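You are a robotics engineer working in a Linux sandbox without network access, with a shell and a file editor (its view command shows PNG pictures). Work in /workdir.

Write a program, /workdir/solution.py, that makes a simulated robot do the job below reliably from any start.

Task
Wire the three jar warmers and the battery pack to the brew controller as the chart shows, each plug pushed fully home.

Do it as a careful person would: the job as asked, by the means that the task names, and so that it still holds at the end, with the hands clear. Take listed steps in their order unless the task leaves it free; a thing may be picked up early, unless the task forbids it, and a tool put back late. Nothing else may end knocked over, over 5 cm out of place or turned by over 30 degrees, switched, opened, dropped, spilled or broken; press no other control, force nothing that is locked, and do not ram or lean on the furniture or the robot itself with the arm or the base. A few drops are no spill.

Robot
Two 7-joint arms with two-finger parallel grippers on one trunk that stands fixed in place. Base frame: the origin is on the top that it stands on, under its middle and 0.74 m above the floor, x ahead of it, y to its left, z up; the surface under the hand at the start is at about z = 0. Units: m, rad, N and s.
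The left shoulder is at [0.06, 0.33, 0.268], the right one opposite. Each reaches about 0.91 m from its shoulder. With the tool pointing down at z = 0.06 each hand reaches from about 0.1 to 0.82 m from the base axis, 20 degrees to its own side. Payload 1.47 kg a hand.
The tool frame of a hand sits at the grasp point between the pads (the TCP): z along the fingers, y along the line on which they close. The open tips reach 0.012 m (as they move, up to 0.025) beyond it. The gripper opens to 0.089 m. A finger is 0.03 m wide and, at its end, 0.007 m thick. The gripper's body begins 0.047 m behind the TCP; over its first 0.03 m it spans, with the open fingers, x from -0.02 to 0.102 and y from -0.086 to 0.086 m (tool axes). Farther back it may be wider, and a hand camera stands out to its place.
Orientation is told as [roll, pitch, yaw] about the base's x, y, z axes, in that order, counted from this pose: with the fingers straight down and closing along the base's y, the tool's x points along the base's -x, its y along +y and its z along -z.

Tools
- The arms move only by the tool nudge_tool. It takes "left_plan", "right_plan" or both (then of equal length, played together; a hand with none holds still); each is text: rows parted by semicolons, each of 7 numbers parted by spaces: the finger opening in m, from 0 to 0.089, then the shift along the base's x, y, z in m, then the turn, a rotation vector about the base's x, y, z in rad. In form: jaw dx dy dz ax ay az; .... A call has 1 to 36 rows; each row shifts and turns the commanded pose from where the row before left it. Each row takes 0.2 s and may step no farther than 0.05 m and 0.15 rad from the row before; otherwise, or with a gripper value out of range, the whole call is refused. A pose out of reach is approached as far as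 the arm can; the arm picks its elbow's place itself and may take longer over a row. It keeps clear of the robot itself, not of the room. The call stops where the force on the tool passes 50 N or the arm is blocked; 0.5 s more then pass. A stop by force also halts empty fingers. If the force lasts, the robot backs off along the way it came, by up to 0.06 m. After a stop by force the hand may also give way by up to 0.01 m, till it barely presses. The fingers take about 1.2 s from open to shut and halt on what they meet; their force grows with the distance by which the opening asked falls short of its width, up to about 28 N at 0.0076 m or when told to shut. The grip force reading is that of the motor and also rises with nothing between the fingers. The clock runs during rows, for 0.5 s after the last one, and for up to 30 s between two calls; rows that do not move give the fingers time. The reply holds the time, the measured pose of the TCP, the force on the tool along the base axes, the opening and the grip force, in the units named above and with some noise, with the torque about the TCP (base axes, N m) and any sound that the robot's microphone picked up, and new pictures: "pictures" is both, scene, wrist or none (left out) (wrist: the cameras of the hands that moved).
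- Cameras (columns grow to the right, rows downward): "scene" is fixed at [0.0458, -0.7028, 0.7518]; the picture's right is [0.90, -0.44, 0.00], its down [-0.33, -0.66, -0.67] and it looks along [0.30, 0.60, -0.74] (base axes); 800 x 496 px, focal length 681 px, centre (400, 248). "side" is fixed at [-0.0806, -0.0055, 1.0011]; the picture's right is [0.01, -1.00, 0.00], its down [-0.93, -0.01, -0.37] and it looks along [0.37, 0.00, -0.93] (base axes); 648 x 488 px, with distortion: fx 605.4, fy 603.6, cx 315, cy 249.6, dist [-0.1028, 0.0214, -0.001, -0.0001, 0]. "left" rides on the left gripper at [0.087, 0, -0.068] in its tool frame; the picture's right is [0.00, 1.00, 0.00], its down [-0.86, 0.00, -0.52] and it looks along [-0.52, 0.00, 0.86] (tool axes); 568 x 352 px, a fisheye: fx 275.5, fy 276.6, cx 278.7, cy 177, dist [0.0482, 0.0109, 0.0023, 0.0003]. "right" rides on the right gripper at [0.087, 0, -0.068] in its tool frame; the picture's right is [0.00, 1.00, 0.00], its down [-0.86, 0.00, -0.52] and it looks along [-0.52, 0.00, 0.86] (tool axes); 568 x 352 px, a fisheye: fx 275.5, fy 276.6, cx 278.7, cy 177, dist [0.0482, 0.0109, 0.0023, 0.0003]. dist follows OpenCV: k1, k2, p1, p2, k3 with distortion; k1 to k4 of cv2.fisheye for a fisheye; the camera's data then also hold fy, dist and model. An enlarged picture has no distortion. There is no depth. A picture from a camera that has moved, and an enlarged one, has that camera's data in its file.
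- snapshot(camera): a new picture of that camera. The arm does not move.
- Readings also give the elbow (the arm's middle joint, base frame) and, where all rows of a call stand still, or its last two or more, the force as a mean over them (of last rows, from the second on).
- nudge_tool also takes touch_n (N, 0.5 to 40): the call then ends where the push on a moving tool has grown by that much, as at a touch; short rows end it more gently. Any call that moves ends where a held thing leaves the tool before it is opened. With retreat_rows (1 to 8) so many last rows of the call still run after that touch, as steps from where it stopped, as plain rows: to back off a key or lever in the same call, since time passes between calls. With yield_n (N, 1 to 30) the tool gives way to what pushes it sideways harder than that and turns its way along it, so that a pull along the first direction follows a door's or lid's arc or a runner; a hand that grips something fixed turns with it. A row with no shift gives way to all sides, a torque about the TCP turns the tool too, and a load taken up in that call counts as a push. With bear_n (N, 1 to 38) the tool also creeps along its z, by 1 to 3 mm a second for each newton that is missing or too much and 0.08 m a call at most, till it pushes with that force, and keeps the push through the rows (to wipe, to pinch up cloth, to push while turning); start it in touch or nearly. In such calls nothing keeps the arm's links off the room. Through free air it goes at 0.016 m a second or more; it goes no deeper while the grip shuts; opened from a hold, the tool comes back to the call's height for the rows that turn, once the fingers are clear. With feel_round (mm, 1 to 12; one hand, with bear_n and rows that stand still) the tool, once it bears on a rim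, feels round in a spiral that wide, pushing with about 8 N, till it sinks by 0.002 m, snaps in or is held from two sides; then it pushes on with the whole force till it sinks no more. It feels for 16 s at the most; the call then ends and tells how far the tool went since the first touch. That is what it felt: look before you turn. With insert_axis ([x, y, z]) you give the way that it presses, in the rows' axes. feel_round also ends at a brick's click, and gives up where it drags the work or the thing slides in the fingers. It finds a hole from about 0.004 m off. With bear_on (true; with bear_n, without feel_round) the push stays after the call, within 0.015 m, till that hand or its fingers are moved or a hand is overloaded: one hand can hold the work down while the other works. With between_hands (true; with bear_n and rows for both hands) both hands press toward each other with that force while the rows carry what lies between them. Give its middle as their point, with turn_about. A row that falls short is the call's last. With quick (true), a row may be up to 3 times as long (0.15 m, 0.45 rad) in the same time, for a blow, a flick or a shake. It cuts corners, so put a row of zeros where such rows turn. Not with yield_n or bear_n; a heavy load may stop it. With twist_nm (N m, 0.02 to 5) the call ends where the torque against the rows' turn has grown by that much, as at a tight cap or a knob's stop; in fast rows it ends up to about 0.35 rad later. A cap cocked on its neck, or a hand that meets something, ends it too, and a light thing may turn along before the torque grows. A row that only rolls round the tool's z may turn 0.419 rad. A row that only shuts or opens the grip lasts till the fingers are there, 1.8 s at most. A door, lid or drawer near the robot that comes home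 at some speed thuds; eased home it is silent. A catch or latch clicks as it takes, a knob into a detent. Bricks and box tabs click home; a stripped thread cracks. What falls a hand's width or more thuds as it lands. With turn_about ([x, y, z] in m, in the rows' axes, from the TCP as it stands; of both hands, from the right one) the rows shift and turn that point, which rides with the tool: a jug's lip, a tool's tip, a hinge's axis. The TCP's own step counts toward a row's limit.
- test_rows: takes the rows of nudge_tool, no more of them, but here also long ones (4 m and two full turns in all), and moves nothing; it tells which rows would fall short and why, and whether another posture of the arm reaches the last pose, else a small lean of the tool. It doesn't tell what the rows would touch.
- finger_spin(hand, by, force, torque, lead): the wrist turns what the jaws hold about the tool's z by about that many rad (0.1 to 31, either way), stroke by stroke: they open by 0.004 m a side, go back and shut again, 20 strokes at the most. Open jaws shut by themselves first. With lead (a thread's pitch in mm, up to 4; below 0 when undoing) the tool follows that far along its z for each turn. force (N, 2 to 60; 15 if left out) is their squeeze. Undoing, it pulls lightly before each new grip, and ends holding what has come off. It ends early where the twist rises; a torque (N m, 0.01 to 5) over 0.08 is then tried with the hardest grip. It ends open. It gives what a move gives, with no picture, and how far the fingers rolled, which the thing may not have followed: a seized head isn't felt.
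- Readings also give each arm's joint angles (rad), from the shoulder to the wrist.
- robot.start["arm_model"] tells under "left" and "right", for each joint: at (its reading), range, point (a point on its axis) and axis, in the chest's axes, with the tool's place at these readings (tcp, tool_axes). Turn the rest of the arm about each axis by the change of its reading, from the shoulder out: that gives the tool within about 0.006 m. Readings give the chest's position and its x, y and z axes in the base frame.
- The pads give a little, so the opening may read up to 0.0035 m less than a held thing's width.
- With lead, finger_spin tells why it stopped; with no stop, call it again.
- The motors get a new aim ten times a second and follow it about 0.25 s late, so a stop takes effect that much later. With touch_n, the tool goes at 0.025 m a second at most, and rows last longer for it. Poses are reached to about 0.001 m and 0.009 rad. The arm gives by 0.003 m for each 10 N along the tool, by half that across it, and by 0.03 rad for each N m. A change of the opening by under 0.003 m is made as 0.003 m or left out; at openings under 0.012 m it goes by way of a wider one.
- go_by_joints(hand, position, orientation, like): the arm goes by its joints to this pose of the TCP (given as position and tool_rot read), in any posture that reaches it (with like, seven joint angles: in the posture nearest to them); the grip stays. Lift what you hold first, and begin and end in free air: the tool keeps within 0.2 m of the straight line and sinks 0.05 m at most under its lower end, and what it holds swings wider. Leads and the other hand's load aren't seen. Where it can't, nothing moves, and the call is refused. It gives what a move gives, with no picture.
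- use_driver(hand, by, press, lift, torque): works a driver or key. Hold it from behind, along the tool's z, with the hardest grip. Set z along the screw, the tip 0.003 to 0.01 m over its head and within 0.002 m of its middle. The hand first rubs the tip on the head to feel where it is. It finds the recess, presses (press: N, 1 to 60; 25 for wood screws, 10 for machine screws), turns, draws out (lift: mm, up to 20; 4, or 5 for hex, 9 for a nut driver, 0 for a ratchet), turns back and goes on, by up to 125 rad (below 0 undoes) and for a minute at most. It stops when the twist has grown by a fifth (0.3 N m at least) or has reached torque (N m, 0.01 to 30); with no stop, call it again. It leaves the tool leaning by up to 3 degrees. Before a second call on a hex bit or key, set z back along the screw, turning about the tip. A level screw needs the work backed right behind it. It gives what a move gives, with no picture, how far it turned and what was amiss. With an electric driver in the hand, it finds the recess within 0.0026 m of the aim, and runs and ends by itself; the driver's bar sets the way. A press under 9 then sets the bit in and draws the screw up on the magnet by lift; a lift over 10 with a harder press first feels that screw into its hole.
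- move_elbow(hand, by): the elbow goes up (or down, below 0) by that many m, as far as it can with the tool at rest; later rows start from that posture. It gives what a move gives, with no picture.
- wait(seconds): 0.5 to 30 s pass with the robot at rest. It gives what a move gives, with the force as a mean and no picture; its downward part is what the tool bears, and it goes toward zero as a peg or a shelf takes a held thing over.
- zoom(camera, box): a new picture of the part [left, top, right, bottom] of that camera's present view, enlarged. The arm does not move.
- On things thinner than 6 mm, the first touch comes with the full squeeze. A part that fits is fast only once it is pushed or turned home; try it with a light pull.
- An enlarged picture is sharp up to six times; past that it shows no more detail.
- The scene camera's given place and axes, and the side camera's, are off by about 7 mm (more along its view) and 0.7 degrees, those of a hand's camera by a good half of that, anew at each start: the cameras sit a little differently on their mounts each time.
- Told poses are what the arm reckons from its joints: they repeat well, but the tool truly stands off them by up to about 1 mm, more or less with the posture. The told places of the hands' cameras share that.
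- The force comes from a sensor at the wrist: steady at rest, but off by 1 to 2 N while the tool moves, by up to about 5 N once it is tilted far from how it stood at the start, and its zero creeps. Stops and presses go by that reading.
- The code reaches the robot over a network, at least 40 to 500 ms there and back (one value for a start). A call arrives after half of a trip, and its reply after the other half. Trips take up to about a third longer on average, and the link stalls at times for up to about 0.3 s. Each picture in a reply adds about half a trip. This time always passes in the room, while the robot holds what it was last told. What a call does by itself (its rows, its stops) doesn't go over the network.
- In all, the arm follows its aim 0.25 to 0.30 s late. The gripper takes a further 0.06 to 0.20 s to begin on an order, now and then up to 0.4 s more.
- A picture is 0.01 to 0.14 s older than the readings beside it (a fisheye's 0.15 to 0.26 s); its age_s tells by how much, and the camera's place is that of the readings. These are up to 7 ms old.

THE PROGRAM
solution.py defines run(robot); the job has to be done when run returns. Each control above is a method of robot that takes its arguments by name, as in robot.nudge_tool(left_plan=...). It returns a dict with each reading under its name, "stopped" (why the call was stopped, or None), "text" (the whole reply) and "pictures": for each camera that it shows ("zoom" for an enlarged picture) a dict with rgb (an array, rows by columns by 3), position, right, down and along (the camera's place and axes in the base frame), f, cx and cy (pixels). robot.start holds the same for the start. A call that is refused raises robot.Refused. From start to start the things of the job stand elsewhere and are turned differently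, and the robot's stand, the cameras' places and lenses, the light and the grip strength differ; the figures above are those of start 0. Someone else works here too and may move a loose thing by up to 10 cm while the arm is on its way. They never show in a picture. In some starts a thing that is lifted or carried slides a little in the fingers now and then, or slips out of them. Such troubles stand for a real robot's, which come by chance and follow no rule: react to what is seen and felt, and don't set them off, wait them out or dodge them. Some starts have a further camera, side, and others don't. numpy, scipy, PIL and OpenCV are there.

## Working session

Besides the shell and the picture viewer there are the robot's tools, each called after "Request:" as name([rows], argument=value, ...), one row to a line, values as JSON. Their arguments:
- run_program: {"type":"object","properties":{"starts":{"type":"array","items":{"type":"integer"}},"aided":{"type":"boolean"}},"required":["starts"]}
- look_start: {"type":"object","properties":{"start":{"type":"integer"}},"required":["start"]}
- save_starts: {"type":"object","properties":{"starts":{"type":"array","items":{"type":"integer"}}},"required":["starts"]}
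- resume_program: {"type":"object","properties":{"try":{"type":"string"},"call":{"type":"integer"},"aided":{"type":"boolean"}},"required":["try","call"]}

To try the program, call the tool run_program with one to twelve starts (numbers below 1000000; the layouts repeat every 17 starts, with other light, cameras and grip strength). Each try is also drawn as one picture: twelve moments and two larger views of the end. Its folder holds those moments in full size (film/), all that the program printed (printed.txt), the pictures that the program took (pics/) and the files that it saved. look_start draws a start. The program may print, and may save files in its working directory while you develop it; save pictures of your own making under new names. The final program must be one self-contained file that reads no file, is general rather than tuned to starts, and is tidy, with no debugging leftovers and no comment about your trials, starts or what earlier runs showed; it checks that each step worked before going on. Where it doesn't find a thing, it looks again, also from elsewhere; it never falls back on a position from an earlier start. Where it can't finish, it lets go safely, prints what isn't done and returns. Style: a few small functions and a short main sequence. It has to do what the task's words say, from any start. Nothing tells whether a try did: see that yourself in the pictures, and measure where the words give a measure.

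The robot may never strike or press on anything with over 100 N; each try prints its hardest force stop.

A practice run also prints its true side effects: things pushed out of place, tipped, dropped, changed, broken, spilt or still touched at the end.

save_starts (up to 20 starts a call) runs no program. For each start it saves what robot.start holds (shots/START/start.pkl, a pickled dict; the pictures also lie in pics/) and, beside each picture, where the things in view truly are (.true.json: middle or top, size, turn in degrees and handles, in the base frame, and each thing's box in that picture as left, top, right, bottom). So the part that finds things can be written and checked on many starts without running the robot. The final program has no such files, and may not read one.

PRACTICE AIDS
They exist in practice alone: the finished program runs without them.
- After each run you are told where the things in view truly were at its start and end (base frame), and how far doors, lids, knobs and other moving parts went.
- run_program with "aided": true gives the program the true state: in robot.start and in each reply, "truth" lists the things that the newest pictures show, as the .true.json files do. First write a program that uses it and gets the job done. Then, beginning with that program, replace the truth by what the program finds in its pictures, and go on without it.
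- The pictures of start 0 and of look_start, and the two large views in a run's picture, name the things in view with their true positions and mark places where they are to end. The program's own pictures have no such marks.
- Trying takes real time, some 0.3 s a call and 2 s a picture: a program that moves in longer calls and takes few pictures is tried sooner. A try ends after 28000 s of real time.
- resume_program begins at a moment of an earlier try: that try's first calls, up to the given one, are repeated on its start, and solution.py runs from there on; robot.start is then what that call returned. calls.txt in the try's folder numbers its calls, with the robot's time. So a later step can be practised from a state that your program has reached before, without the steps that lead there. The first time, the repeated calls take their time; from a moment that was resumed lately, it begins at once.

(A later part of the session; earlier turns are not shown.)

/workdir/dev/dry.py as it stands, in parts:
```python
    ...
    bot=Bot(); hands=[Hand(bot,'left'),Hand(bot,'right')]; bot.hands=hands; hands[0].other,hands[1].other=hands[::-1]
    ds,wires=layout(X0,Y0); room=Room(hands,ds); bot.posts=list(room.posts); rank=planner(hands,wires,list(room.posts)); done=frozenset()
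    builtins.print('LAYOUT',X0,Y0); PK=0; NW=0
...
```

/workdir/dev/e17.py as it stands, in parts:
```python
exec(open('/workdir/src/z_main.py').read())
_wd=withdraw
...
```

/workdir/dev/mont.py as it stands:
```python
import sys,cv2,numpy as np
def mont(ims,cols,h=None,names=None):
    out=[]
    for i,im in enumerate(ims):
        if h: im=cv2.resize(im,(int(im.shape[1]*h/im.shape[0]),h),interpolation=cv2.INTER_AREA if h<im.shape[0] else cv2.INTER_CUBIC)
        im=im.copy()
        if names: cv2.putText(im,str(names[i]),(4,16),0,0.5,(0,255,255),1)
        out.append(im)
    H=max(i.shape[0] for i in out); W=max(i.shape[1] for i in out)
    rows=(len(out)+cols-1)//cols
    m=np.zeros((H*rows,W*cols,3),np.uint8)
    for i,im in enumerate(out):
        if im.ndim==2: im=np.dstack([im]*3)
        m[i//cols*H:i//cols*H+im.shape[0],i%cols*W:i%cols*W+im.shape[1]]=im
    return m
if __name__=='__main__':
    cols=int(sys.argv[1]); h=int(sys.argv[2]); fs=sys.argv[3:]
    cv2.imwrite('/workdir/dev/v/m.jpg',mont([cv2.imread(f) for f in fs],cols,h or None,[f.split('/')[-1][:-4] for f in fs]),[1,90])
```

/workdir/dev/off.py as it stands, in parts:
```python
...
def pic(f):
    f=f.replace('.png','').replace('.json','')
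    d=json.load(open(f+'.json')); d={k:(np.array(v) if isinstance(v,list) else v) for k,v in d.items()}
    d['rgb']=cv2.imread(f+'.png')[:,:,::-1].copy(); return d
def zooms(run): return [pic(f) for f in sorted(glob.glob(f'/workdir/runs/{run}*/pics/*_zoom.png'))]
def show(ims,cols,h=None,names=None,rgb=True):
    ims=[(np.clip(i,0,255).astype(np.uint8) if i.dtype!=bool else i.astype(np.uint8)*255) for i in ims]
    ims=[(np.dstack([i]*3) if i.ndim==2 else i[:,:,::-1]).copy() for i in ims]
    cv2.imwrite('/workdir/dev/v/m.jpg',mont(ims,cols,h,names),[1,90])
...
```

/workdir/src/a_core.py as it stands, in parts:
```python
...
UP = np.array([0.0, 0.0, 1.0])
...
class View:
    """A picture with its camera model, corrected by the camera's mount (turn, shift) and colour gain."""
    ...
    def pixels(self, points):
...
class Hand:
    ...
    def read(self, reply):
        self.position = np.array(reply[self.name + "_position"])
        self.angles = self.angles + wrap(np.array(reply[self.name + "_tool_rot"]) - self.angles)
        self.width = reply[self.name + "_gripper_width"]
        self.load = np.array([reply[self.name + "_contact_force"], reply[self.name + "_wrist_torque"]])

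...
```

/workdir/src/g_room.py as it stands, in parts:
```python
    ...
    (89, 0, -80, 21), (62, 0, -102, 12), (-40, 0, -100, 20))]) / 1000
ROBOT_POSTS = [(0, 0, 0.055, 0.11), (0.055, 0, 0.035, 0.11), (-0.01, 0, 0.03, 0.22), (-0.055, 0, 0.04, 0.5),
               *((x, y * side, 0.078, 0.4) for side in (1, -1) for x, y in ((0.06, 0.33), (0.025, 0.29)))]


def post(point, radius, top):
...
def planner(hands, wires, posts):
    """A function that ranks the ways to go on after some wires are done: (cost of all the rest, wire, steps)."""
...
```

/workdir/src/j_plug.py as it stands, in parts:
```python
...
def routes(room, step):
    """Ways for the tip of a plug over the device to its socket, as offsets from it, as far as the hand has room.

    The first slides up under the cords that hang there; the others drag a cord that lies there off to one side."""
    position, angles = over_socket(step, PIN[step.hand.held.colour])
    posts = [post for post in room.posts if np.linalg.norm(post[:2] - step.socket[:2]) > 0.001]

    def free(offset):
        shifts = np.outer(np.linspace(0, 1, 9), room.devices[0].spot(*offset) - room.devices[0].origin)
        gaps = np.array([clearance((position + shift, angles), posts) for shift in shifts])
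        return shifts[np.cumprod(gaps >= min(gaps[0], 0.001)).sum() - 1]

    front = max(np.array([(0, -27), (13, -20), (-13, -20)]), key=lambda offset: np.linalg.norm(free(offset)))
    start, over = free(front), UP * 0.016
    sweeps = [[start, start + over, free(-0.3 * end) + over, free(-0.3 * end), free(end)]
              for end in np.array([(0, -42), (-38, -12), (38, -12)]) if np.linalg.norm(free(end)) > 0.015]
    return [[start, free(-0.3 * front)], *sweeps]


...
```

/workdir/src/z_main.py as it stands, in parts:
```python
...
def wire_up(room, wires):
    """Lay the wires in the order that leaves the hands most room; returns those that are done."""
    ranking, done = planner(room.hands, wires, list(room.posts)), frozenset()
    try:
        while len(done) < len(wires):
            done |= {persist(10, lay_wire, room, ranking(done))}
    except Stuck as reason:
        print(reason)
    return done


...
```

```bash
cd /workdir && sed -i 's/(-0.01, 0, 0.03, 0.22)/(-0.03, 0, 0.04, 0.22)/' src/g_room.py && cd dev && python dry.py r04 2>&1 | grep -v "sight_plug\|change_places" | head -120; grep -n "def ways_in" -A22 ../old/src_ctx9a/j_plug.py
```

```text
LAYOUT 0.184 -0.029
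  M-blue1 [('left', 0, 0), ('right', 10, 0)] picker left call 0 3
      ways [[(-27, 0), (8, 0)], [(11, 0), (-42, 0)], [(4, -11), (-12, 38)], [(4, 11), (-12, -38)]]
      via [-60.   0. 149.]
      ways [[(-27, 0), (8, 0)], [(13, 0), (-42, 0)], [(4, -11), (-6, 19)], [(4, 11), (-12, -38)]]
      via [-20.   0. 125.]
  L-blue2 [('right', 0, 0), ('left', 0, 0)] picker right call 0 146
      ways [[(-27, 0), (8, 0)], [(11, 0), (-42, 0)], [(4, -11), (-12, 38)], [(4, 11), (-12, -38)]]
      via [-60.   0. 149.]
      ways [[(-27, 0), (8, 0)], [(13, 0), (-37, 0)], [(0, 1), (-12, -38)]]
      via [-20.   0. 125.]
  L-red2 [('left', 0, 0), ('right', -20, 0)] picker left call 0 289
      ways [[(-27, 0), (8, 0)], [(11, 0), (-42, 0)], [(4, -11), (-12, 38)]]
      via [-60.  50. 149.]
      ways [[(-27, 0), (8, 0)], [(13, 0), (-32, 0)], [(4, -11), (-12, 38)], [(4, 11), (-6, -19)]]
      via [-20.   0. 125.]
  M-red1 [('right', 0, 0), ('left', 0, 0)] picker right call 0 430
      ways [[(-27, 0), (8, 0)], [(11, 0), (-42, 0)], [(4, -11), (-12, 38)]]
      via [-60.   0. 149.]
      ways [[(-20, 13), (2, -1)], [(0, -1), (-12, 38)]]
     carry:52 gap (0.272, 'wrist', 'upper') cord 0.215 room 0.005 sv 0.102  T 166
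     carry:53 gap (0.287, 'wrist', 'upper') cord 0.214 room 0.005 sv 0.072  T 166
     ph:88 gap (0.273, 'wrist', 'upper') cord 0.176 room 0.002 sv 0.071  T 169
     release:131 gap (0.273, 'wrist', 'upper') cord 0.000 room 0.002 sv 0.071  T 169
     let_go:118 gap (0.272, 'wrist', 'upper') cord 0.000 room 0.003 sv 0.071  T 169
      via [-20.   0. 125.]
  R-red3 [('left', 0, 0), ('right', 15, 0)] picker left call 0 573
      ways [[(-27, 0), (8, 0)], [(11, 0), (-42, 0)], [(4, -11), (-12, 38)], [(4, 11), (-12, -38)]]
      via [-60.  50. 149.]
      ways [[(0, 0), (8, 0)]]
     carry:53 gap (0.256, 'upper', 'hand') cord 0.227 room 0.001 sv 0.069  T 37
     ph:88 gap (0.275, 'upper', 'wrist') cord 0.200 room 0.001 sv 0.073  T 37
     release:131 gap (0.275, 'upper', 'wrist') cord 0.000 room 0.001 sv 0.073  T 37
     let_go:118 gap (0.267, 'upper', 'hand') cord 0.000 room 0.001 sv 0.068  T 37
     withdraw:67 gap (0.261, 'upper', 'hand') cord 0.000 room 0.002 sv 0.068  T 37
      via [-20.   0. 125.]
  R-blue3 [('right', -10, 0), ('left', 0, 0)] picker right call 0 716
      ways [[(-27, 0), (6, 0)], [(5, 0), (-42, 0)], [(0, 1), (-12, -38)]]
      via [-60. -50. 225.]
      ways [[(-20, 13), (6, -4)], [(11, 0), (-21, 0)]]
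      via [-60.  50. 129.]
  power [('left', 0, 0), ('right', -180, 0)] picker right call 0 859
      ways [[(-27, 0), (8, 0)], [(13, 0), (-42, 0)]]
     carry:49 gap (0.072, 'wrist', 'upper') cord 0.241 room 0.006 sv 0.067  T -39
     ph:88 gap (0.068, 'wrist', 'upper') cord 0.253 room 0.005 sv 0.115  T -62
     release:131 gap (0.068, 'wrist', 'upper') cord 0.253 room 0.006 sv 0.118  T -62
     let_go:118 gap (0.067, 'wrist', 'upper') cord 0.253 room 0.006 sv 0.106  T -62
      via [ 30. 100. 145.]
      ways [[(-27, 0), (8, 0)], [(13, 0), (-42, 0)], [(4, -11), (-12, 38)], [(4, 11), (-12, -38)]]
      via [ 30.   0. 123.]
LAYOUT 0.184 -0.129
  power [('left', 270, 1), ('right', -180, 0)] picker right call 0 2
      ways [[(-27, 0), (8, 0)], [(13, 0), (-42, 0)], [(4, -11), (-12, 38)], [(4, 11), (-12, -38)]]
      via [-60.  50. 145.]
      ways [[(-27, 0), (8, 0)], [(13, 0), (-42, 0)], [(4, -11), (-12, 38)], [(4, 11), (-12, -38)]]
      via [ 30.   0. 124.]
  M-red1 [('right', -10, 0), ('left', 10, 0)] picker right call 0 173
      ways [[(-27, 0), (8, 0)], [(13, 0), (-42, 0)], [(4, -11), (-12, 38)], [(4, 11), (-12, -38)]]
      via [-60. -50. 149.]
      ways [[(-27, 0), (8, 0)], [(13, 0), (-37, 0)], [(4, -11), (-6, 19)], [(4, 11), (-12, -38)]]
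      via [-20.   0. 125.]
  R-blue3 [('left', -30, 0), ('right', -45, 0)] picker left call 0 315
      ways [[(-27, 0), (8, 0)], [(8, 0), (-32, 0)], [(1, -3), (-12, 38)]]
      via [-20. 100. 229.]
      ways [[(-27, 0), (8, 0)], [(13, 0), (-42, 0)], [(4, -11), (-12, 38)]]
      via [-20.   0. 125.]
  M-blue1 [('right', -20, 0), ('left', -5, 0)] picker right call 0 456
      ways [[(-27, 0), (8, 0)], [(9, 0), (-42, 0)], [(3, 10), (-12, -38)]]
      via [-60.   0. 229.]
      ways [[(-27, 0), (8, 0)], [(13, 0), (-42, 0)], [(4, -11), (-12, 38)], [(4, 11), (-8, -24)]]
     carry:52 gap (0.08, 'wrist', 'upper') cord 0.199 room 0.005 sv 0.111  T 85
      via [-20.   0. 125.]
  L-blue2 [('left', -10, 0), ('right', 5, 0)] picker left call 0 600
      ways [[(-27, 0), (6, 0)], [(5, 0), (-42, 0)]]
      via [ 30. 100. 145.]
      ways [[(-27, 0), (8, 0)], [(13, 0), (-42, 0)], [(4, -11), (-12, 38)], [(4, 11), (-12, -38)]]
      via [-20.   0. 129.]
  L-red2 [('right', 0, 0), ('left', 0, 0)] picker right call 0 743
      ways [[(-27, 0), (8, 0)], [(11, 0), (-42, 0)], [(4, -11), (-12, 38)]]
      via [-60.   0. 149.]
      ways [[(-27, 0), (8, 0)], [(13, 0), (-37, 0)], [(0, 1), (-12, -38)]]
      via [-20.   0. 125.]
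  R-red3 [('left', -10, 0), ('right', -10, 0)] picker left call 0 887
      ways [[(-2, 2), (6, -4)], [(2, -7), (-12, 38)]]
     carry:49 gap (0.075, 'wrist', 'upper') cord 0.293 room 0.006 sv 0.037  T 37
     carry:49 gap (0.028, 'wrist', 'upper') cord 0.232 room 0.002 sv 0.092  T 37
     ph:88 gap (0.03, 'wrist', 'upper') cord 0.251 room 0.003 sv 0.109  T 20
     release:131 gap (0.03, 'wrist', 'upper') cord 0.251 room 0.003 sv 0.109  T 20
     let_go:118 gap (0.028, 'wrist', 'upper') cord 0.251 room 0.003 sv 0.105  T 20
      via [ 30. 160. 149.]
      ways [[(-27, 0), (6, 0)], [(5, 0), (-42, 0)]]
      via [-20.   0. 125.]
40:def ways_in(room, step):
41-    """Places on the device in front of a socket from which a plug can slide up to it, under the cords that hang there."""
42-    position, angles = over_socket(step, PIN[step.hand.held.colour])
43-    posts = [post for post in room.posts if np.linalg.norm(post[:2] - step.socket[:2]) > 0.001]
44-    shifts = [room.devices[0].spot(right, -front) - room.devices[0].origin
45-              for right, front in ((0, 27), (13, 20), (-13, 20), (0, 13), (-13, 27), (13, 27))]
46-    gaps = [min(clearance((position + shift * share, angles), posts) for share in (-0.3, 0.3, 0.7, 1)) for shift in shifts]
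47-    return [shift for shift, gap in zip(shifts, gaps) if gap >= min(max(gaps), 0.001)]
48-
49-
50-def touch_down(hand, point, angles):
51-    """Lower the tip of a held plug slowly toward a point, until it meets something."""
52-    return hand.go(*tip_at(hand, point, angles), seconds=(tip(hand) - point)[2] / 0.006, touch_n=7)
53-
54-
55-def find_hole(hand, hole, way, angles, reach):
56-    """Touch down beside a socket, slide over to it and feel for it: the level of its rim, and whether the plug snapped in."""
57-    touch_down(hand, hole + way - UP * 0.009, angles)
58-    hole = np.append(hole[:2], tip(hand)[2])
59-    print('  level', tip(hand) - HOME[0])
60-    for share, seconds in ((1, 0), (-0.3, 2), (0, 0.8)):
61-        hand.go(*tip_at(hand, hole + way * share + UP * 0.003, angles), seconds=seconds)
62-    reply = touch_down(hand, hole - UP * (PIN[hand.held.colour] + 0.002), angles)
```

```bash
cd /workdir && diff old/src_ctx9a/g_room.py src/g_room.py; grep -h WIRE runs/032_start122/log.txt runs/032_start126/log.txt runs/032_start123/log.txt runs/032_start116/log.txt
```

```text
11c11
< ROBOT_POSTS = [(0, 0, 0.055, 0.11), (0.055, 0, 0.035, 0.11), (-0.03, 0, 0.04, 0.5),
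---
> ROBOT_POSTS = [(0, 0, 0.055, 0.11), (0.055, 0, 0.035, 0.11), (-0.03, 0, 0.04, 0.22), (-0.055, 0, 0.04, 0.5),
50a51,61
> def slip_out(hand, pose):
>     """Go to a pose, backing out of any cord that holds the fingers; returns what was told on the way."""
>     told = ""
>     for _ in range(4):
>         reply = hand.go(*pose, touch_n=8)
>         if not reply["stopped"]:
>             return told + reply["text"]
>         told += reply["text"] + hand.go(hand.position - attitude(hand.angles)[:, 2] * 0.04, touch_n=20)["text"]
>     raise Trouble("a cord holds the fingers")
> 
> 
52c63
<     """Go to the waiting place by way of the point that leaves most room to the posts and the other hand.
---
>     """Go to the waiting place by way of a point that leaves room to the posts and the other hand.
54c65
<     Where there is room, the fingers first point straight down, so that a cord can slip off them."""
---
>     The fingers point straight down if there is room, and rise with little side step, so that cords slip off them."""
64c75
<         return min(*gaps, 0.07) - 0.02 * np.linalg.norm(via[0] - start[0]) - max(np.linalg.norm(wrist(hand, via)) - 0.62, 0)
---
>         return min(*gaps, 0.07) - abs(via[0] - start[0]) @ [0.01, 0.15, 0.02] - max(np.linalg.norm(wrist(hand, via)) - 0.62, 0)
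68,70c79,83
<     reply = hand.go(*max(vias, key=merit), seconds=3)
<     hand.go(*end)
<     return reply
---
>     told = slip_out(hand, max(vias, key=merit))
>     if hand.can_reach(end):
>         hand.go(*end)
>     hand.rest()
>     return told
WIRE blue lead 1 [('left', 0, 0), ('right', 10, 0)] picker left call 39
WIRE red lead 3 [('left', 0, 0), ('right', -30, 0)] picker left call 143
WIRE blue lead 3 [('left', 0, 0), ('right', -10, 0)] picker left call 248
WIRE blue lead 2 [('right', 0, 0), ('left', 0, 0)] picker right call 355
WIRE red lead 2 [('right', 0, 0), ('left', -15, 0)] picker right call 460
WIRE red lead 1 [('left', 0, 0), ('right', -5, 0)] picker left call 565
WIRE blue lead 1 [('left', 0, 0), ('right', 10, 0)] picker left call 39
WIRE red lead 3 [('right', -15, 0), ('left', -25, 0)] picker right call 146
WIRE blue lead 2 [('right', 0, 0), ('left', 0, 0)] picker right call 249
WIRE red lead 2 [('left', 0, 0), ('right', -15, 0)] picker left call 376
WIRE red lead 1 [('left', 0, 0), ('right', -5, 0)] picker left call 481
WIRE blue lead 3 [('left', 0, 0), ('right', -10, 0)] picker left call 589
WIRE power lead [('left', 0, 0), ('right', -180, 0)] picker right call 852
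WIRE blue lead 1 [('left', 0, 0), ('right', 10, 0)] picker left call 39
WIRE red lead 3 [('right', -15, 0), ('left', -25, 0)] picker right call 145
WIRE blue lead 3 [('left', 0, 0), ('right', -10, 0)] picker left call 249
WIRE blue lead 2 [('right', 0, 0), ('left', 0, 0)] picker right call 356
WIRE red lead 2 [('left', 0, 0), ('right', -15, 0)] picker left call 461
WIRE red lead 1 [('left', 0, 0), ('right', -5, 0)] picker left call 565
WIRE power lead [('left', 0, 0), ('right', -180, 0)] picker right call 670
WIRE red lead 1 [('right', -10, 0), ('left', 15, 0)] picker right call 39
WIRE power lead [('left', 270, 1), ('right', -180, 0)] picker right call 144
WIRE blue lead 1 [('left', 0, 0), ('right', -20, 0)] picker left call 254
WIRE red lead 3 [('left', -15, 0), ('right', -10, 0)] picker left call 355
WIRE blue lead 3 [('left', -20, 0), ('right', -45, 0)] picker left call 464
WIRE blue lead 2 [('right', 5, 0), ('left', -10, 0)] picker right call 572
WIRE red lead 2 [('left', 0, 0), ('right', 0, 0)] picker left call 680
```

```bash
cd /workdir && cp src/g_room.py /tmp/g_new.py && sed -i 's/(-0.03, 0, 0.04, 0.22), (-0.055, 0, 0.04, 0.5)/(-0.03, 0, 0.04, 0.5)/' src/g_room.py && cd dev && python dry.py r04 2>&1 | grep -v "sight_plug\|change_places\|gap" | head -120; cat fake.py
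```

```text
LAYOUT 0.184 -0.029
  M-blue1 [('left', 0, 0), ('right', 10, 0)] picker left call 0 3
      ways [[(-27, 0), (8, 0)], [(11, 0), (-42, 0)], [(4, -11), (-12, 38)], [(4, 11), (-12, -38)]]
      via [-60.   0. 149.]
      ways [[(-20, -13), (6, 4)], [(13, 0), (-16, 0)], [(4, 11), (-12, -38)]]
      via [-20.   0. 125.]
  R-red3 [('right', -15, 0), ('left', -25, 0)] picker right call 0 146
      ways [[(-27, 0), (8, 0)], [(13, 0), (-42, 0)], [(4, -11), (-12, 38)], [(4, 11), (-12, -38)]]
      via [-60. -50. 149.]
      ways [[(-20, 13), (6, -4)], [(3, -9), (-12, 38)]]
      via [-20.   0. 125.]
  R-blue3 [('left', 0, 0), ('right', -10, 0)] picker left call 0 291
      ways [[(-20, 13), (6, -4)], [(11, 0), (-21, 0)]]
      via [-20. 160. 229.]
      ways [[(-20, -13), (6, 4)], [(13, 0), (-16, 0)], [(4, 11), (-12, -38)]]
      via [-20.   0. 125.]
  L-blue2 [('right', 0, 0), ('left', 0, 0)] picker right call 0 433
      ways [[(-27, 0), (8, 0)], [(11, 0), (-42, 0)], [(4, -11), (-12, 38)], [(4, 11), (-12, -38)]]
      via [ -20. -100.  149.]
      ways [[(-13, 0), (8, 0)], [(13, 0), (-16, 0)]]
      via [-20.   0. 125.]
  L-red2 [('left', 0, 0), ('right', -15, 0)] picker left call 0 576
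      ways [[(-27, 0), (8, 0)], [(11, 0), (-42, 0)], [(4, -11), (-12, 38)]]
      via [-60.  50. 149.]
      ways [[(-20, 13), (3, -2)], [(0, -1), (-12, 38)]]
      via [-20.   0. 125.]
  M-red1 [('right', 0, 0), ('left', -5, 0)] picker right call 0 718
      ways [[(-27, 0), (8, 0)], [(11, 0), (-42, 0)], [(4, -11), (-12, 38)]]
      via [-60. -50. 149.]
      ways [[(-20, 13), (2, -1)], [(0, -1), (-12, 38)]]
      via [-20.   0. 125.]
  power [('left', 0, 0), ('right', -180, 0)] picker right call 0 861
      ways [[(-27, 0), (8, 0)], [(13, 0), (-42, 0)]]
      via [-20.  50. 145.]
      ways [[(-27, 0), (8, 0)], [(13, 0), (-42, 0)], [(4, -11), (-12, 38)], [(4, 11), (-12, -38)]]
      via [ 30.   0. 123.]
LAYOUT 0.184 -0.129
  M-red1 [('left', 0, 0), ('right', 10, 0)] picker left call 0 4
      ways [[(-27, 0), (8, 0)], [(11, 0), (-42, 0)], [(4, -11), (-12, 38)], [(4, 11), (-12, -38)]]
      via [-60.   0. 149.]
      ways [[(-20, -13), (6, 4)], [(4, 11), (-12, -38)]]
      via [-20.   0. 125.]
  power [('left', 270, 1), ('right', -180, 0)] picker right call 0 147
      ways [[(-27, 0), (8, 0)], [(13, 0), (-42, 0)], [(4, -11), (-12, 38)], [(4, 11), (-12, -38)]]
      via [-60.  50. 145.]
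      ways [[(-27, 0), (8, 0)], [(13, 0), (-42, 0)], [(4, -11), (-12, 38)], [(4, 11), (-12, -38)]]
      via [ 30.   0. 123.]
  R-blue3 [('left', -30, 0), ('right', -45, 0)] picker left call 0 319
      ways [[(-27, 0), (8, 0)], [(8, 0), (-32, 0)], [(1, -3), (-12, 38)]]
      via [-20. 100. 229.]
      ways [[(-27, 0), (8, 0)], [(13, 0), (-42, 0)], [(4, -11), (-12, 38)]]
      via [-20.   0. 125.]
  M-blue1 [('right', -20, 0), ('left', -5, 0)] picker right call 0 460
      ways [[(-27, 0), (8, 0)], [(9, 0), (-42, 0)], [(3, 10), (-12, -38)]]
      via [-60.   0. 229.]
      ways [[(-27, 0), (8, 0)], [(13, 0), (-42, 0)], [(4, -11), (-12, 38)], [(4, 11), (-8, -24)]]
      via [-20.   0. 125.]
  L-blue2 [('left', -10, 0), ('right', 5, 0)] picker left call 0 603
      ways [[(-27, 0), (6, 0)], [(5, 0), (-42, 0)]]
      via [-20.  50. 225.]
      ways [[(-27, 0), (8, 0)], [(13, 0), (-42, 0)], [(4, -11), (-12, 38)], [(4, 11), (-12, -38)]]
      via [-20.   0. 129.]
  L-red2 [('right', 0, 0), ('left', 0, 0)] picker right call 0 747
      ways [[(-27, 0), (8, 0)], [(11, 0), (-42, 0)], [(4, -11), (-12, 38)]]
      via [ -60. -100.  149.]
      ways [[(-20, -13), (2, 1)], [(0, 1), (-12, -38)]]
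      via [-20.   0. 125.]
  R-red3 [('left', -10, 0), ('right', -10, 0)] picker left call 0 891
      ways [[(-2, 2), (6, -4)], [(2, -7), (-12, 38)]]
      via [ 30. 160. 149.]
      ways [[(-20, -13), (2, 1)], [(5, 0), (-16, 0)]]
      via [-20.   0. 125.]
from off import *
class FH:
    def __init__(s,side): s.side=side; s.name='left' if side==1 else 'right'
def layout(X0,Y0):
    o=np.array([X0,Y0,0.]); ds=[]
    for f,d in ((CONTROLLER,(0,0)),(BATTERY,(0,-.258)),(WARMER,(.1145,.097)),(WARMER,(.1145,-.021)),(WARMER,(.1145,-.139))):
        D=Device(f,o+[*d,f.height],0.); D.sockets={k:D.spot(*a) for k,a in f.sockets.items()}; ds.append(D)
    wires=[Wire(f'{"LMR"[k]}-{c}{n}',c,(ds[2+k].sockets[c,0],ds[0].sockets[c,n]),0.) for k,n in enumerate((2,1,3)) for c in('red','blue')]
    wires.append(Wire('power','white',(ds[0].sockets['white',0],ds[1].sockets['white',0]),0.))
    return ds,wires
LAY=[(.184,-.029),(.234,-.029),(.284,-.029),(.234,.021),(.184,-.129),(.284,-.079)]
if __name__=='__main__':
    for X0,Y0 in LAY:
        ds,wires=layout(X0,Y0); t=time.time()
        P=fixed_posts(ds[2:]); rank=planner([FH(1),FH(-1)],wires,P); done=frozenset()
        print(X0,Y0,len(P),round(rank(done)[0][0],2),round(time.time()-t,1))
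        while rank(done):
            c,w,how=rank(done)[0]; st=P+[post(s,.009,s[2]+.05) for x in done for s in x.sockets]
            print('  ',w.name,[(s.hand.name[0],round(np.degrees(s.yaw)),round(1000*clearance(upright(plugging_grip(w.colour),s.socket,s.yaw),st+[post(how[0].socket,.009,.08)][:e]))) for e,s in enumerate(how)],end=''); done|={w}
        print()
```

```bash
cd /workdir && cp /tmp/g_new.py src/g_room.py && cd dev && cat > t23.py <<'E'
from off import *
pc=pic('/workdir/shots/0/pics/000_scene'); v=View(pc); im=pc['rgb'].copy()
k=2; im=cv2.resize(im,None,fx=k,fy=k,interpolation=cv2.INTER_CUBIC)
for x in (-0.1,-0.05,-0.015,0.01):
    for z in np.arange(0.1,0.51,0.05):
        p=v.pixels(np.array([x,0,z]))*k; cv2.circle(im,tuple(np.round(p).astype(int).tolist()),3,(255,255,0) if x==-0.015 else (255,0,0) if x==0.01 else (0,255,0),-1)
show([im[:800,:900]],1)
E
python t23.py
```

```text
(no output)
```

View /workdir/dev/v/m.jpg

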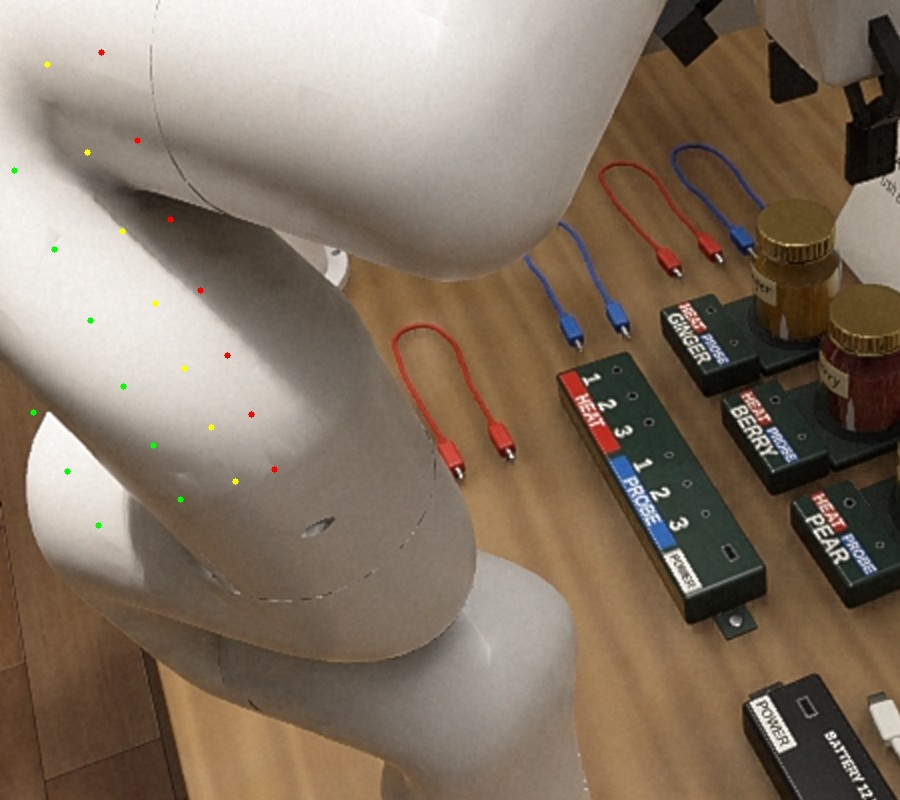

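```bash
cd /workdir/dev && cat > t23.py <<'E'
from off import *
Z=zooms('032_start122')[:6]; ims=[]
for pc in Z:
    v=View(pc); im=pc['rgb'].copy()
    for x in (-0.05,-0.015,0.01):
        for z in np.arange(0.1,0.51,0.05):
            p=v.pixels(np.array([x,0,z]))
            if abs(p).max()<5000: cv2.circle(im,tuple(np.round(p).astype(int).tolist()),3,(255,255,0) if x==-0.015 else (255,0,0) if x==0.01 else (0,255,0),-1)
    ims.append(im)
show(ims,3,380)
E
python t23.py
```

```text
(no output)
```

View /workdir/dev/v/m.jpg

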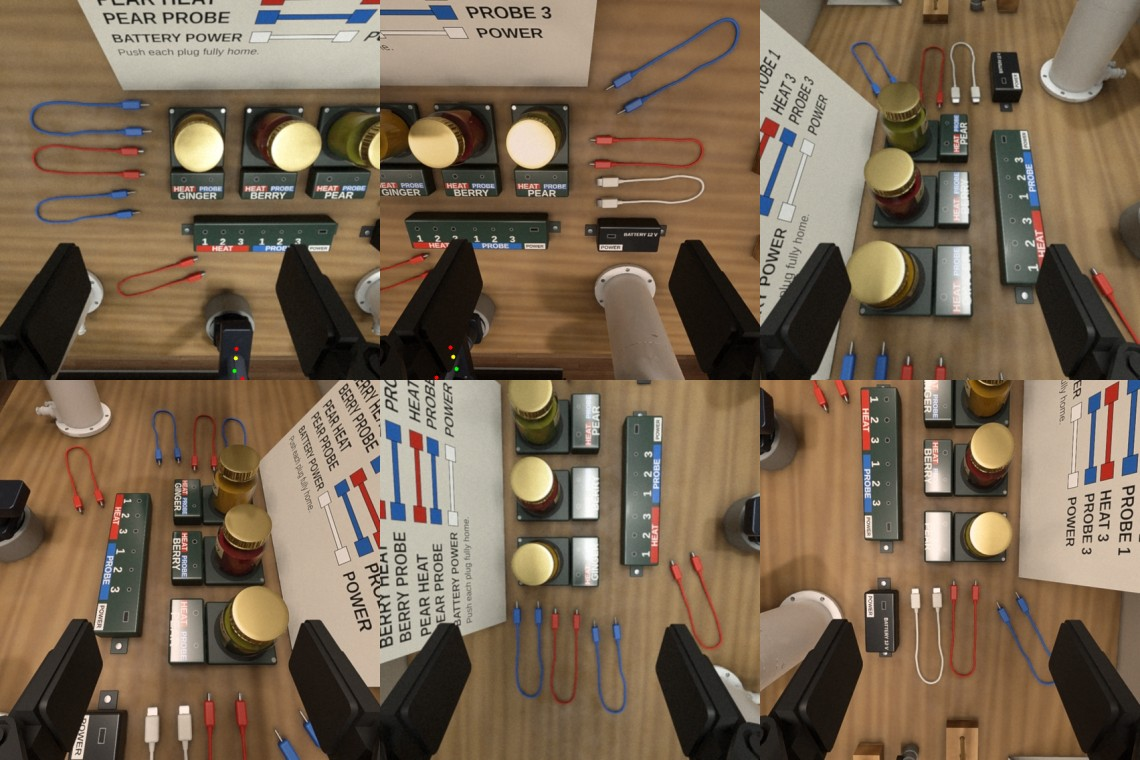

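```bash
cd /workdir && grep -n "ROBOT_POSTS" -A1 src/g_room.py | head -5 && python - <<'E'
import re
p='/workdir/src/g_room.py'; s=open(p).read()
s=s.replace("""               *((x, y * side, 0.078, 0.4) for side in (1, -1) for x, y in ((0.06, 0.33), (0.025, 0.29)))]
""","""               *((x, y * side, 0.078, 0.4) for side in (1, -1) for x, y in ((0.06, 0.33), (0.025, 0.29)))]
BOOM_MARGIN = (-0.03, 0, 0.04, 0.5)   # kept free in planning, so that a hand can rise in front of the camera boom
""")
open(p,'w').write(s)
p='/workdir/src/z_main.py'; s=open(p).read()
s=s.replace("planner(room.hands, wires, list(room.posts))","planner(room.hands, wires, room.posts + [BOOM_MARGIN])")
open(p,'w').write(s)
p='/workdir/dev/dry.py'; s=open(p).read()
s=s.replace("planner(hands,wires,list(room.posts))","planner(hands,wires,room.posts+[BOOM_MARGIN])")
open(p,'w').write(s)
p='/workdir/src/j_plug.py'; s=open(p).read()
s=s.replace("""    def free(offset):
""","""    def free(offset, least=0):
""").replace("return shifts[np.cumprod(gaps >= min(gaps[0], 0.001)).sum() - 1]","return shifts[max(np.cumprod(gaps >= min(gaps[0], 0.001)).sum() - 1, least)]")
s=s.replace("""    front = max(np.array([(0, -27), (13, -20), (-13, -20)]), key=lambda offset: np.linalg.norm(free(offset)))
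    start, over = free(front), UP * 0.016
""","""    fronts = np.array([(0, -27), (13, -20), (-13, -20), (16, -8), (-16, -8)])
    front = max(fronts, key=lambda offset: np.linalg.norm(free(offset)))
    start, over = free(front, 4), UP * 0.016
""")
open(p,'w').write(s)
E
cd dev && python dry.py r012345 2>&1 | grep -v "sight_plug\|change_places\|via\|gap" | cut -c1-130
```

```text
11:ROBOT_POSTS = [(0, 0, 0.055, 0.11), (0.055, 0, 0.035, 0.11), (-0.03, 0, 0.04, 0.22), (-0.055, 0, 0.04, 0.5),
12-               *((x, y * side, 0.078, 0.4) for side in (1, -1) for x, y in ((0.06, 0.33), (0.025, 0.29)))]
--
25:    posts = list(ROBOT_POSTS)
26-    for warmer in warmers:
LAYOUT 0.184 -0.029
  M-blue1 [('left', 0, 0), ('right', 10, 0)] picker left call 0 3
      ways [[(-27, 0), (8, 0)], [(11, 0), (-42, 0)], [(4, -11), (-12, 38)], [(4, 11), (-12, -38)]]
      ways [[(-27, 0), (8, 0)], [(13, 0), (-42, 0)], [(4, -11), (-6, 19)], [(4, 11), (-12, -38)]]
  R-red3 [('right', -15, 0), ('left', -25, 0)] picker right call 0 146
      ways [[(-27, 0), (8, 0)], [(13, 0), (-42, 0)], [(4, -11), (-12, 38)], [(4, 11), (-12, -38)]]
      ways [[(-20, 13), (6, -4)], [(3, -9), (-12, 38)]]
  R-blue3 [('left', 0, 0), ('right', -10, 0)] picker left call 0 291
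      ways [[(-20, 13), (6, -4)], [(11, 0), (-21, 0)]]
      ways [[(-27, 0), (8, 0)], [(13, 0), (-42, 0)], [(4, -11), (-11, 33)], [(4, 11), (-12, -38)]]
  L-blue2 [('right', 0, 0), ('left', 0, 0)] picker right call 0 433
      ways [[(-27, 0), (8, 0)], [(11, 0), (-42, 0)], [(4, -11), (-12, 38)], [(4, 11), (-12, -38)]]
      ways [[(-27, 0), (8, 0)], [(13, 0), (-37, 0)]]
  L-red2 [('left', 0, 0), ('right', -15, 0)] picker left call 0 576
      ways [[(-27, 0), (8, 0)], [(11, 0), (-42, 0)], [(4, -11), (-12, 38)]]
      ways [[(-27, 0), (8, 0)], [(13, 0), (-26, 0)], [(0, -1), (-12, 38)]]
  M-red1 [('right', 0, 0), ('left', -5, 0)] picker right call 0 717
      ways [[(-27, 0), (8, 0)], [(11, 0), (-42, 0)], [(4, -11), (-12, 38)]]
      ways [[(-27, 0), (8, 0)], [(13, 0), (-26, 0)], [(0, -1), (-12, 38)]]
  power [('left', 0, 0), ('right', -180, 0)] picker right call 0 860
      ways [[(-27, 0), (8, 0)], [(13, 0), (-42, 0)]]
      ways [[(-27, 0), (8, 0)], [(13, 0), (-42, 0)], [(4, -11), (-12, 38)], [(4, 11), (-12, -38)]]
LAYOUT 0.234 -0.029
  M-red1 [('left', 0, 0), ('right', 0, 0)] picker left call 0 3
      ways [[(-27, 0), (8, 0)], [(11, 0), (-42, 0)], [(4, -11), (-12, 38)], [(4, 11), (-12, -38)]]
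      ways [[(-27, 0), (8, 0)], [(13, 0), (-42, 0)], [(4, -11), (-12, 38)], [(4, 11), (-12, -38)]]
  M-blue1 [('right', 0, 0), ('left', 0, 0)] picker right call 0 145
      ways [[(-27, 0), (8, 0)], [(11, 0), (-42, 0)], [(4, 11), (-12, -38)]]
      ways [[(-27, 0), (8, 0)], [(13, 0), (-42, 0)], [(4, -11), (-12, 38)], [(4, 11), (-12, -38)]]
  R-red3 [('left', 0, 0), ('right', 0, 0)] picker left call 0 288
      ways [[(-27, 0), (8, 0)], [(11, 0), (-42, 0)], [(4, -11), (-12, 38)], [(4, 11), (-12, -38)]]
      ways [[(-20, -13), (6, 4)], [(13, 0), (-21, 0)], [(2, -7), (-12, 38)]]
  L-blue2 [('right', 5, 0), ('left', 0, 0)] picker right call 0 430
      ways [[(-27, 0), (8, 0)], [(13, 0), (-42, 0)], [(4, -11), (-12, 38)], [(4, 11), (-12, -38)]]
      ways [[(-27, 0), (8, 0)], [(13, 0), (-42, 0)], [(0, 1), (-12, -38)]]
  L-red2 [('left', 0, 0), ('right', 0, 0)] picker left call 0 573
      ways [[(-27, 0), (8, 0)], [(11, 0), (-42, 0)], [(4, -11), (-12, 38)]]
      ways [[(-27, 0), (8, 0)], [(13, 0), (-26, 0)]]
  R-blue3 [('right', -20, 0), ('left', 0, 0)] picker right call 0 716
      ways [[(-27, 0), (8, 0)], [(9, 0), (-42, 0)], [(3, 10), (-12, -38)]]
      ways [[(-27, 0), (8, 0)], [(13, 0), (-42, 0)], [(0, 1), (-12, -38)]]
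  power [('left', 0, 0), ('right', -180, 0)] picker right call 0 857
      ways [[(-27, 0), (8, 0)], [(13, 0), (-42, 0)]]
      ways [[(-27, 0), (8, 0)], [(13, 0), (-42, 0)], [(4, -11), (-12, 38)], [(4, 11), (-12, -38)]]
LAYOUT 0.284 -0.029
  M-red1 [('left', 0, 0), ('right', 0, 0)] picker left call 0 3
      ways [[(-27, 0), (8, 0)], [(11, 0), (-42, 0)], [(4, -11), (-12, 38)], [(4, 11), (-12, -38)]]
      ways [[(-27, 0), (8, 0)], [(13, 0), (-42, 0)], [(4, -11), (-12, 38)], [(4, 11), (-12, -38)]]
  M-blue1 [('right', -5, 0), ('left', 0, 0)] picker right call 0 145
      ways [[(-27, 0), (8, 0)], [(11, 0), (-42, 0)], [(4, 11), (-12, -38)]]
      ways [[(-27, 0), (8, 0)], [(13, 0), (-42, 0)], [(4, -11), (-12, 38)], [(4, 11), (-12, -38)]]
  R-red3 [('left', 0, 0), ('right', 0, 0)] picker left call 0 288
      ways [[(-27, 0), (8, 0)], [(11, 0), (-42, 0)], [(4, -11), (-12, 38)], [(4, 11), (-12, -38)]]
      ways [[(-27, 0), (8, 0)], [(13, 0), (-42, 0)], [(2, -7), (-12, 38)]]
  R-blue3 [('right', -15, 0), ('left', 0, 0)] picker right call 0 430
      ways [[(-27, 0), (8, 0)], [(9, 0), (-42, 0)], [(4, 11), (-12, -38)]]
      ways [[(-27, 0), (8, 0)], [(13, 0), (-42, 0)], [(4, -11), (-12, 38)], [(4, 11), (-12, -38)]]
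  L-blue2 [('left', 5, 0), ('right', 0, 0)] picker left call 0 572
      ways [[(-27, 0), (8, 0)], [(13, 0), (-42, 0)], [(4, -11), (-12, 38)], [(4, 11), (-12, -38)]]
      ways [[(-27, 0), (8, 0)], [(13, 0), (-42, 0)]]
  L-red2 [('right', 0, 0), ('left', 0, 0)] picker right call 0 714
      ways [[(-27, 0), (8, 0)], [(11, 0), (-42, 0)], [(4, -11), (-12, 38)]]
      ways [[(-27, 0), (8, 0)], [(13, 0), (-42, 0)]]
  power [('left', 0, 0), ('right', -180, 0)] picker right call 0 857
      ways [[(-27, 0), (8, 0)], [(13, 0), (-42, 0)], [(3, 9), (-12, -38)]]
      ways [[(-27, 0), (8, 0)], [(13, 0), (-42, 0)], [(4, -11), (-12, 38)], [(4, 11), (-12, -38)]]
LAYOUT 0.234 0.021
  M-red1 [('left', 0, 0), ('right', 0, 0)] picker left call 0 3
      ways [[(-27, 0), (8, 0)], [(11, 0), (-42, 0)], [(4, -11), (-12, 38)], [(4, 11), (-12, -38)]]
      ways [[(-27, 0), (8, 0)], [(13, 0), (-42, 0)], [(4, -11), (-12, 38)], [(4, 11), (-12, -38)]]
  M-blue1 [('right', 0, 0), ('left', 0, 0)] picker right call 0 145
      ways [[(-27, 0), (8, 0)], [(11, 0), (-42, 0)], [(4, 11), (-12, -38)]]
      ways [[(-20, 13), (6, -4)], [(13, 0), (-21, 0)], [(4, -11), (-12, 38)], [(4, 11), (-12, -38)]]
  R-red3 [('left', 0, 0), ('right', 0, 0)] picker left call 0 288
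      ways [[(-27, 0), (8, 0)], [(11, 0), (-42, 0)], [(4, -11), (-12, 38)], [(4, 11), (-12, -38)]]
      ways [[(-27, 0), (8, 0)], [(13, 0), (-37, 0)], [(2, -7), (-12, 38)]]
  R-blue3 [('right', -5, 0), ('left', 0, 0)] picker right call 0 430
      ways [[(-27, 0), (8, 0)], [(11, 0), (-42, 0)], [(4, 11), (-12, -38)]]
      ways [[(-27, 0), (8, 0)], [(13, 0), (-42, 0)], [(4, -11), (-12, 38)], [(4, 11), (-12, -38)]]
  L-blue2 [('left', 5, 0), ('right', 0, 0)] picker left call 0 573
      ways [[(-27, 0), (8, 0)], [(13, 0), (-42, 0)], [(4, -11), (-12, 38)], [(4, 11), (-12, -38)]]
      ways [[(-27, 0), (8, 0)], [(13, 0), (-32, 0)]]
  L-red2 [('right', 0, 0), ('left', 0, 0)] picker right call 0 716
      ways [[(-27, 0), (8, 0)], [(11, 0), (-42, 0)], [(4, -11), (-12, 38)]]
      ways [[(-27, 0), (8, 0)], [(13, 0), (-42, 0)]]
  power [('left', 0, 0), ('right', -180, 0)] picker right call 0 858
      ways [[(-27, 0), (8, 0)], [(13, 0), (-42, 0)], [(3, 9), (-12, -38)]]
      ways [[(-27, 0), (8, 0)], [(13, 0), (-42, 0)], [(4, -11), (-12, 38)], [(4, 11), (-12, -38)]]
LAYOUT 0.184 -0.129
  M-red1 [('left', 0, 0), ('right', 10, 0)] picker left call 0 4
      ways [[(-27, 0), (8, 0)], [(11, 0), (-42, 0)], [(4, -11), (-12, 38)], [(4, 11), (-12, -38)]]
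      ways [[(-27, 0), (8, 0)], [(13, 0), (-37, 0)], [(4, -11), (-6, 19)], [(4, 11), (-12, -38)]]
  power [('left', 270, 1), ('right', -180, 0)] picker right call 0 147
      ways [[(-27, 0), (8, 0)], [(13, 0), (-42, 0)], [(4, -11), (-12, 38)], [(4, 11), (-12, -38)]]
      ways [[(-27, 0), (8, 0)], [(13, 0), (-42, 0)], [(4, -11), (-12, 38)], [(4, 11), (-12, -38)]]
  R-blue3 [('left', -30, 0), ('right', -45, 0)] picker left call 0 319
      ways [[(-27, 0), (8, 0)], [(8, 0), (-32, 0)], [(1, -3), (-12, 38)]]
      ways [[(-27, 0), (8, 0)], [(13, 0), (-42, 0)], [(4, -11), (-12, 38)]]
  M-blue1 [('right', -20, 0), ('left', -5, 0)] picker right call 0 460
      ways [[(-27, 0), (8, 0)], [(9, 0), (-42, 0)], [(3, 10), (-12, -38)]]
      ways [[(-27, 0), (8, 0)], [(13, 0), (-42, 0)], [(4, -11), (-12, 38)], [(4, 11), (-8, -24)]]
  L-blue2 [('left', -10, 0), ('right', 5, 0)] picker left call 0 603
      ways [[(-27, 0), (6, 0)], [(5, 0), (-42, 0)]]
      ways [[(-27, 0), (8, 0)], [(13, 0), (-42, 0)], [(4, -11), (-12, 38)], [(4, 11), (-12, -38)]]
  L-red2 [('right', 0, 0), ('left', 0, 0)] picker right call 0 747
      ways [[(-27, 0), (8, 0)], [(11, 0), (-42, 0)], [(4, -11), (-12, 38)]]
      ways [[(-27, 0), (8, 0)], [(13, 0), (-37, 0)], [(0, 1), (-12, -38)]]
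  R-red3 [('left', -10, 0), ('right', -10, 0)] picker left call 0 890
      ways [[(-8, 16), (2, -5)], [(2, -7), (-12, 38)]]
      ways [[(-27, 0), (6, 0)], [(5, 0), (-42, 0)]]
LAYOUT 0.284 -0.079
  M-red1 [('left', 0, 0), ('right', 0, 0)] picker left call 0 3
      ways [[(-27, 0), (8, 0)], [(11, 0), (-42, 0)], [(4, -11), (-12, 38)], [(4, 11), (-12, -38)]]
      ways [[(-27, 0), (8, 0)], [(13, 0), (-42, 0)], [(4, -11), (-12, 38)], [(4, 11), (-12, -38)]]
  M-blue1 [('right', -10, 0), ('left', 0, 0)] picker right call 0 145
      ways [[(-27, 0), (8, 0)], [(9, 0), (-42, 0)], [(4, 11), (-12, -38)]]
      ways [[(-27, 0), (8, 0)], [(13, 0), (-42, 0)], [(4, -11), (-12, 38)], [(4, 11), (-12, -38)]]
  R-red3 [('left', 0, 0), ('right', 0, 0)] picker left call 0 288
      ways [[(-27, 0), (8, 0)], [(11, 0), (-42, 0)], [(4, -11), (-12, 38)], [(4, 11), (-12, -38)]]
      ways [[(-27, 0), (8, 0)], [(13, 0), (-42, 0)], [(2, -7), (-12, 38)]]
  R-blue3 [('right', -20, 0), ('left', 0, 0)] picker right call 0 430
      ways [[(-27, 0), (8, 0)], [(9, 0), (-42, 0)], [(3, 10), (-12, -38)]]
      ways [[(-27, 0), (8, 0)], [(13, 0), (-42, 0)], [(4, -11), (-12, 38)], [(4, 11), (-12, -38)]]
  L-blue2 [('left', 5, 0), ('right', -10, 0)] picker left call 0 573
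      ways [[(-27, 0), (8, 0)], [(13, 0), (-42, 0)], [(4, -11), (-12, 38)], [(4, 11), (-12, -38)]]
      ways [[(-27, 0), (6, 0)], [(5, 0), (-42, 0)]]
  L-red2 [('right', 0, 0), ('left', 0, 0)] picker right call 0 714
      ways [[(-27, 0), (8, 0)], [(11, 0), (-42, 0)], [(4, -11), (-12, 38)]]
      ways [[(-27, 0), (8, 0)], [(13, 0), (-42, 0)]]
  power [('left', 0, 0), ('right', -180, 0)] picker right call 0 856
      ways [[(-20, 13), (6, -4)]]
      ways [[(-27, 0), (8, 0)], [(13, 0), (-42, 0)], [(4, -11), (-12, 38)], [(4, 11), (-12, -38)]]
```

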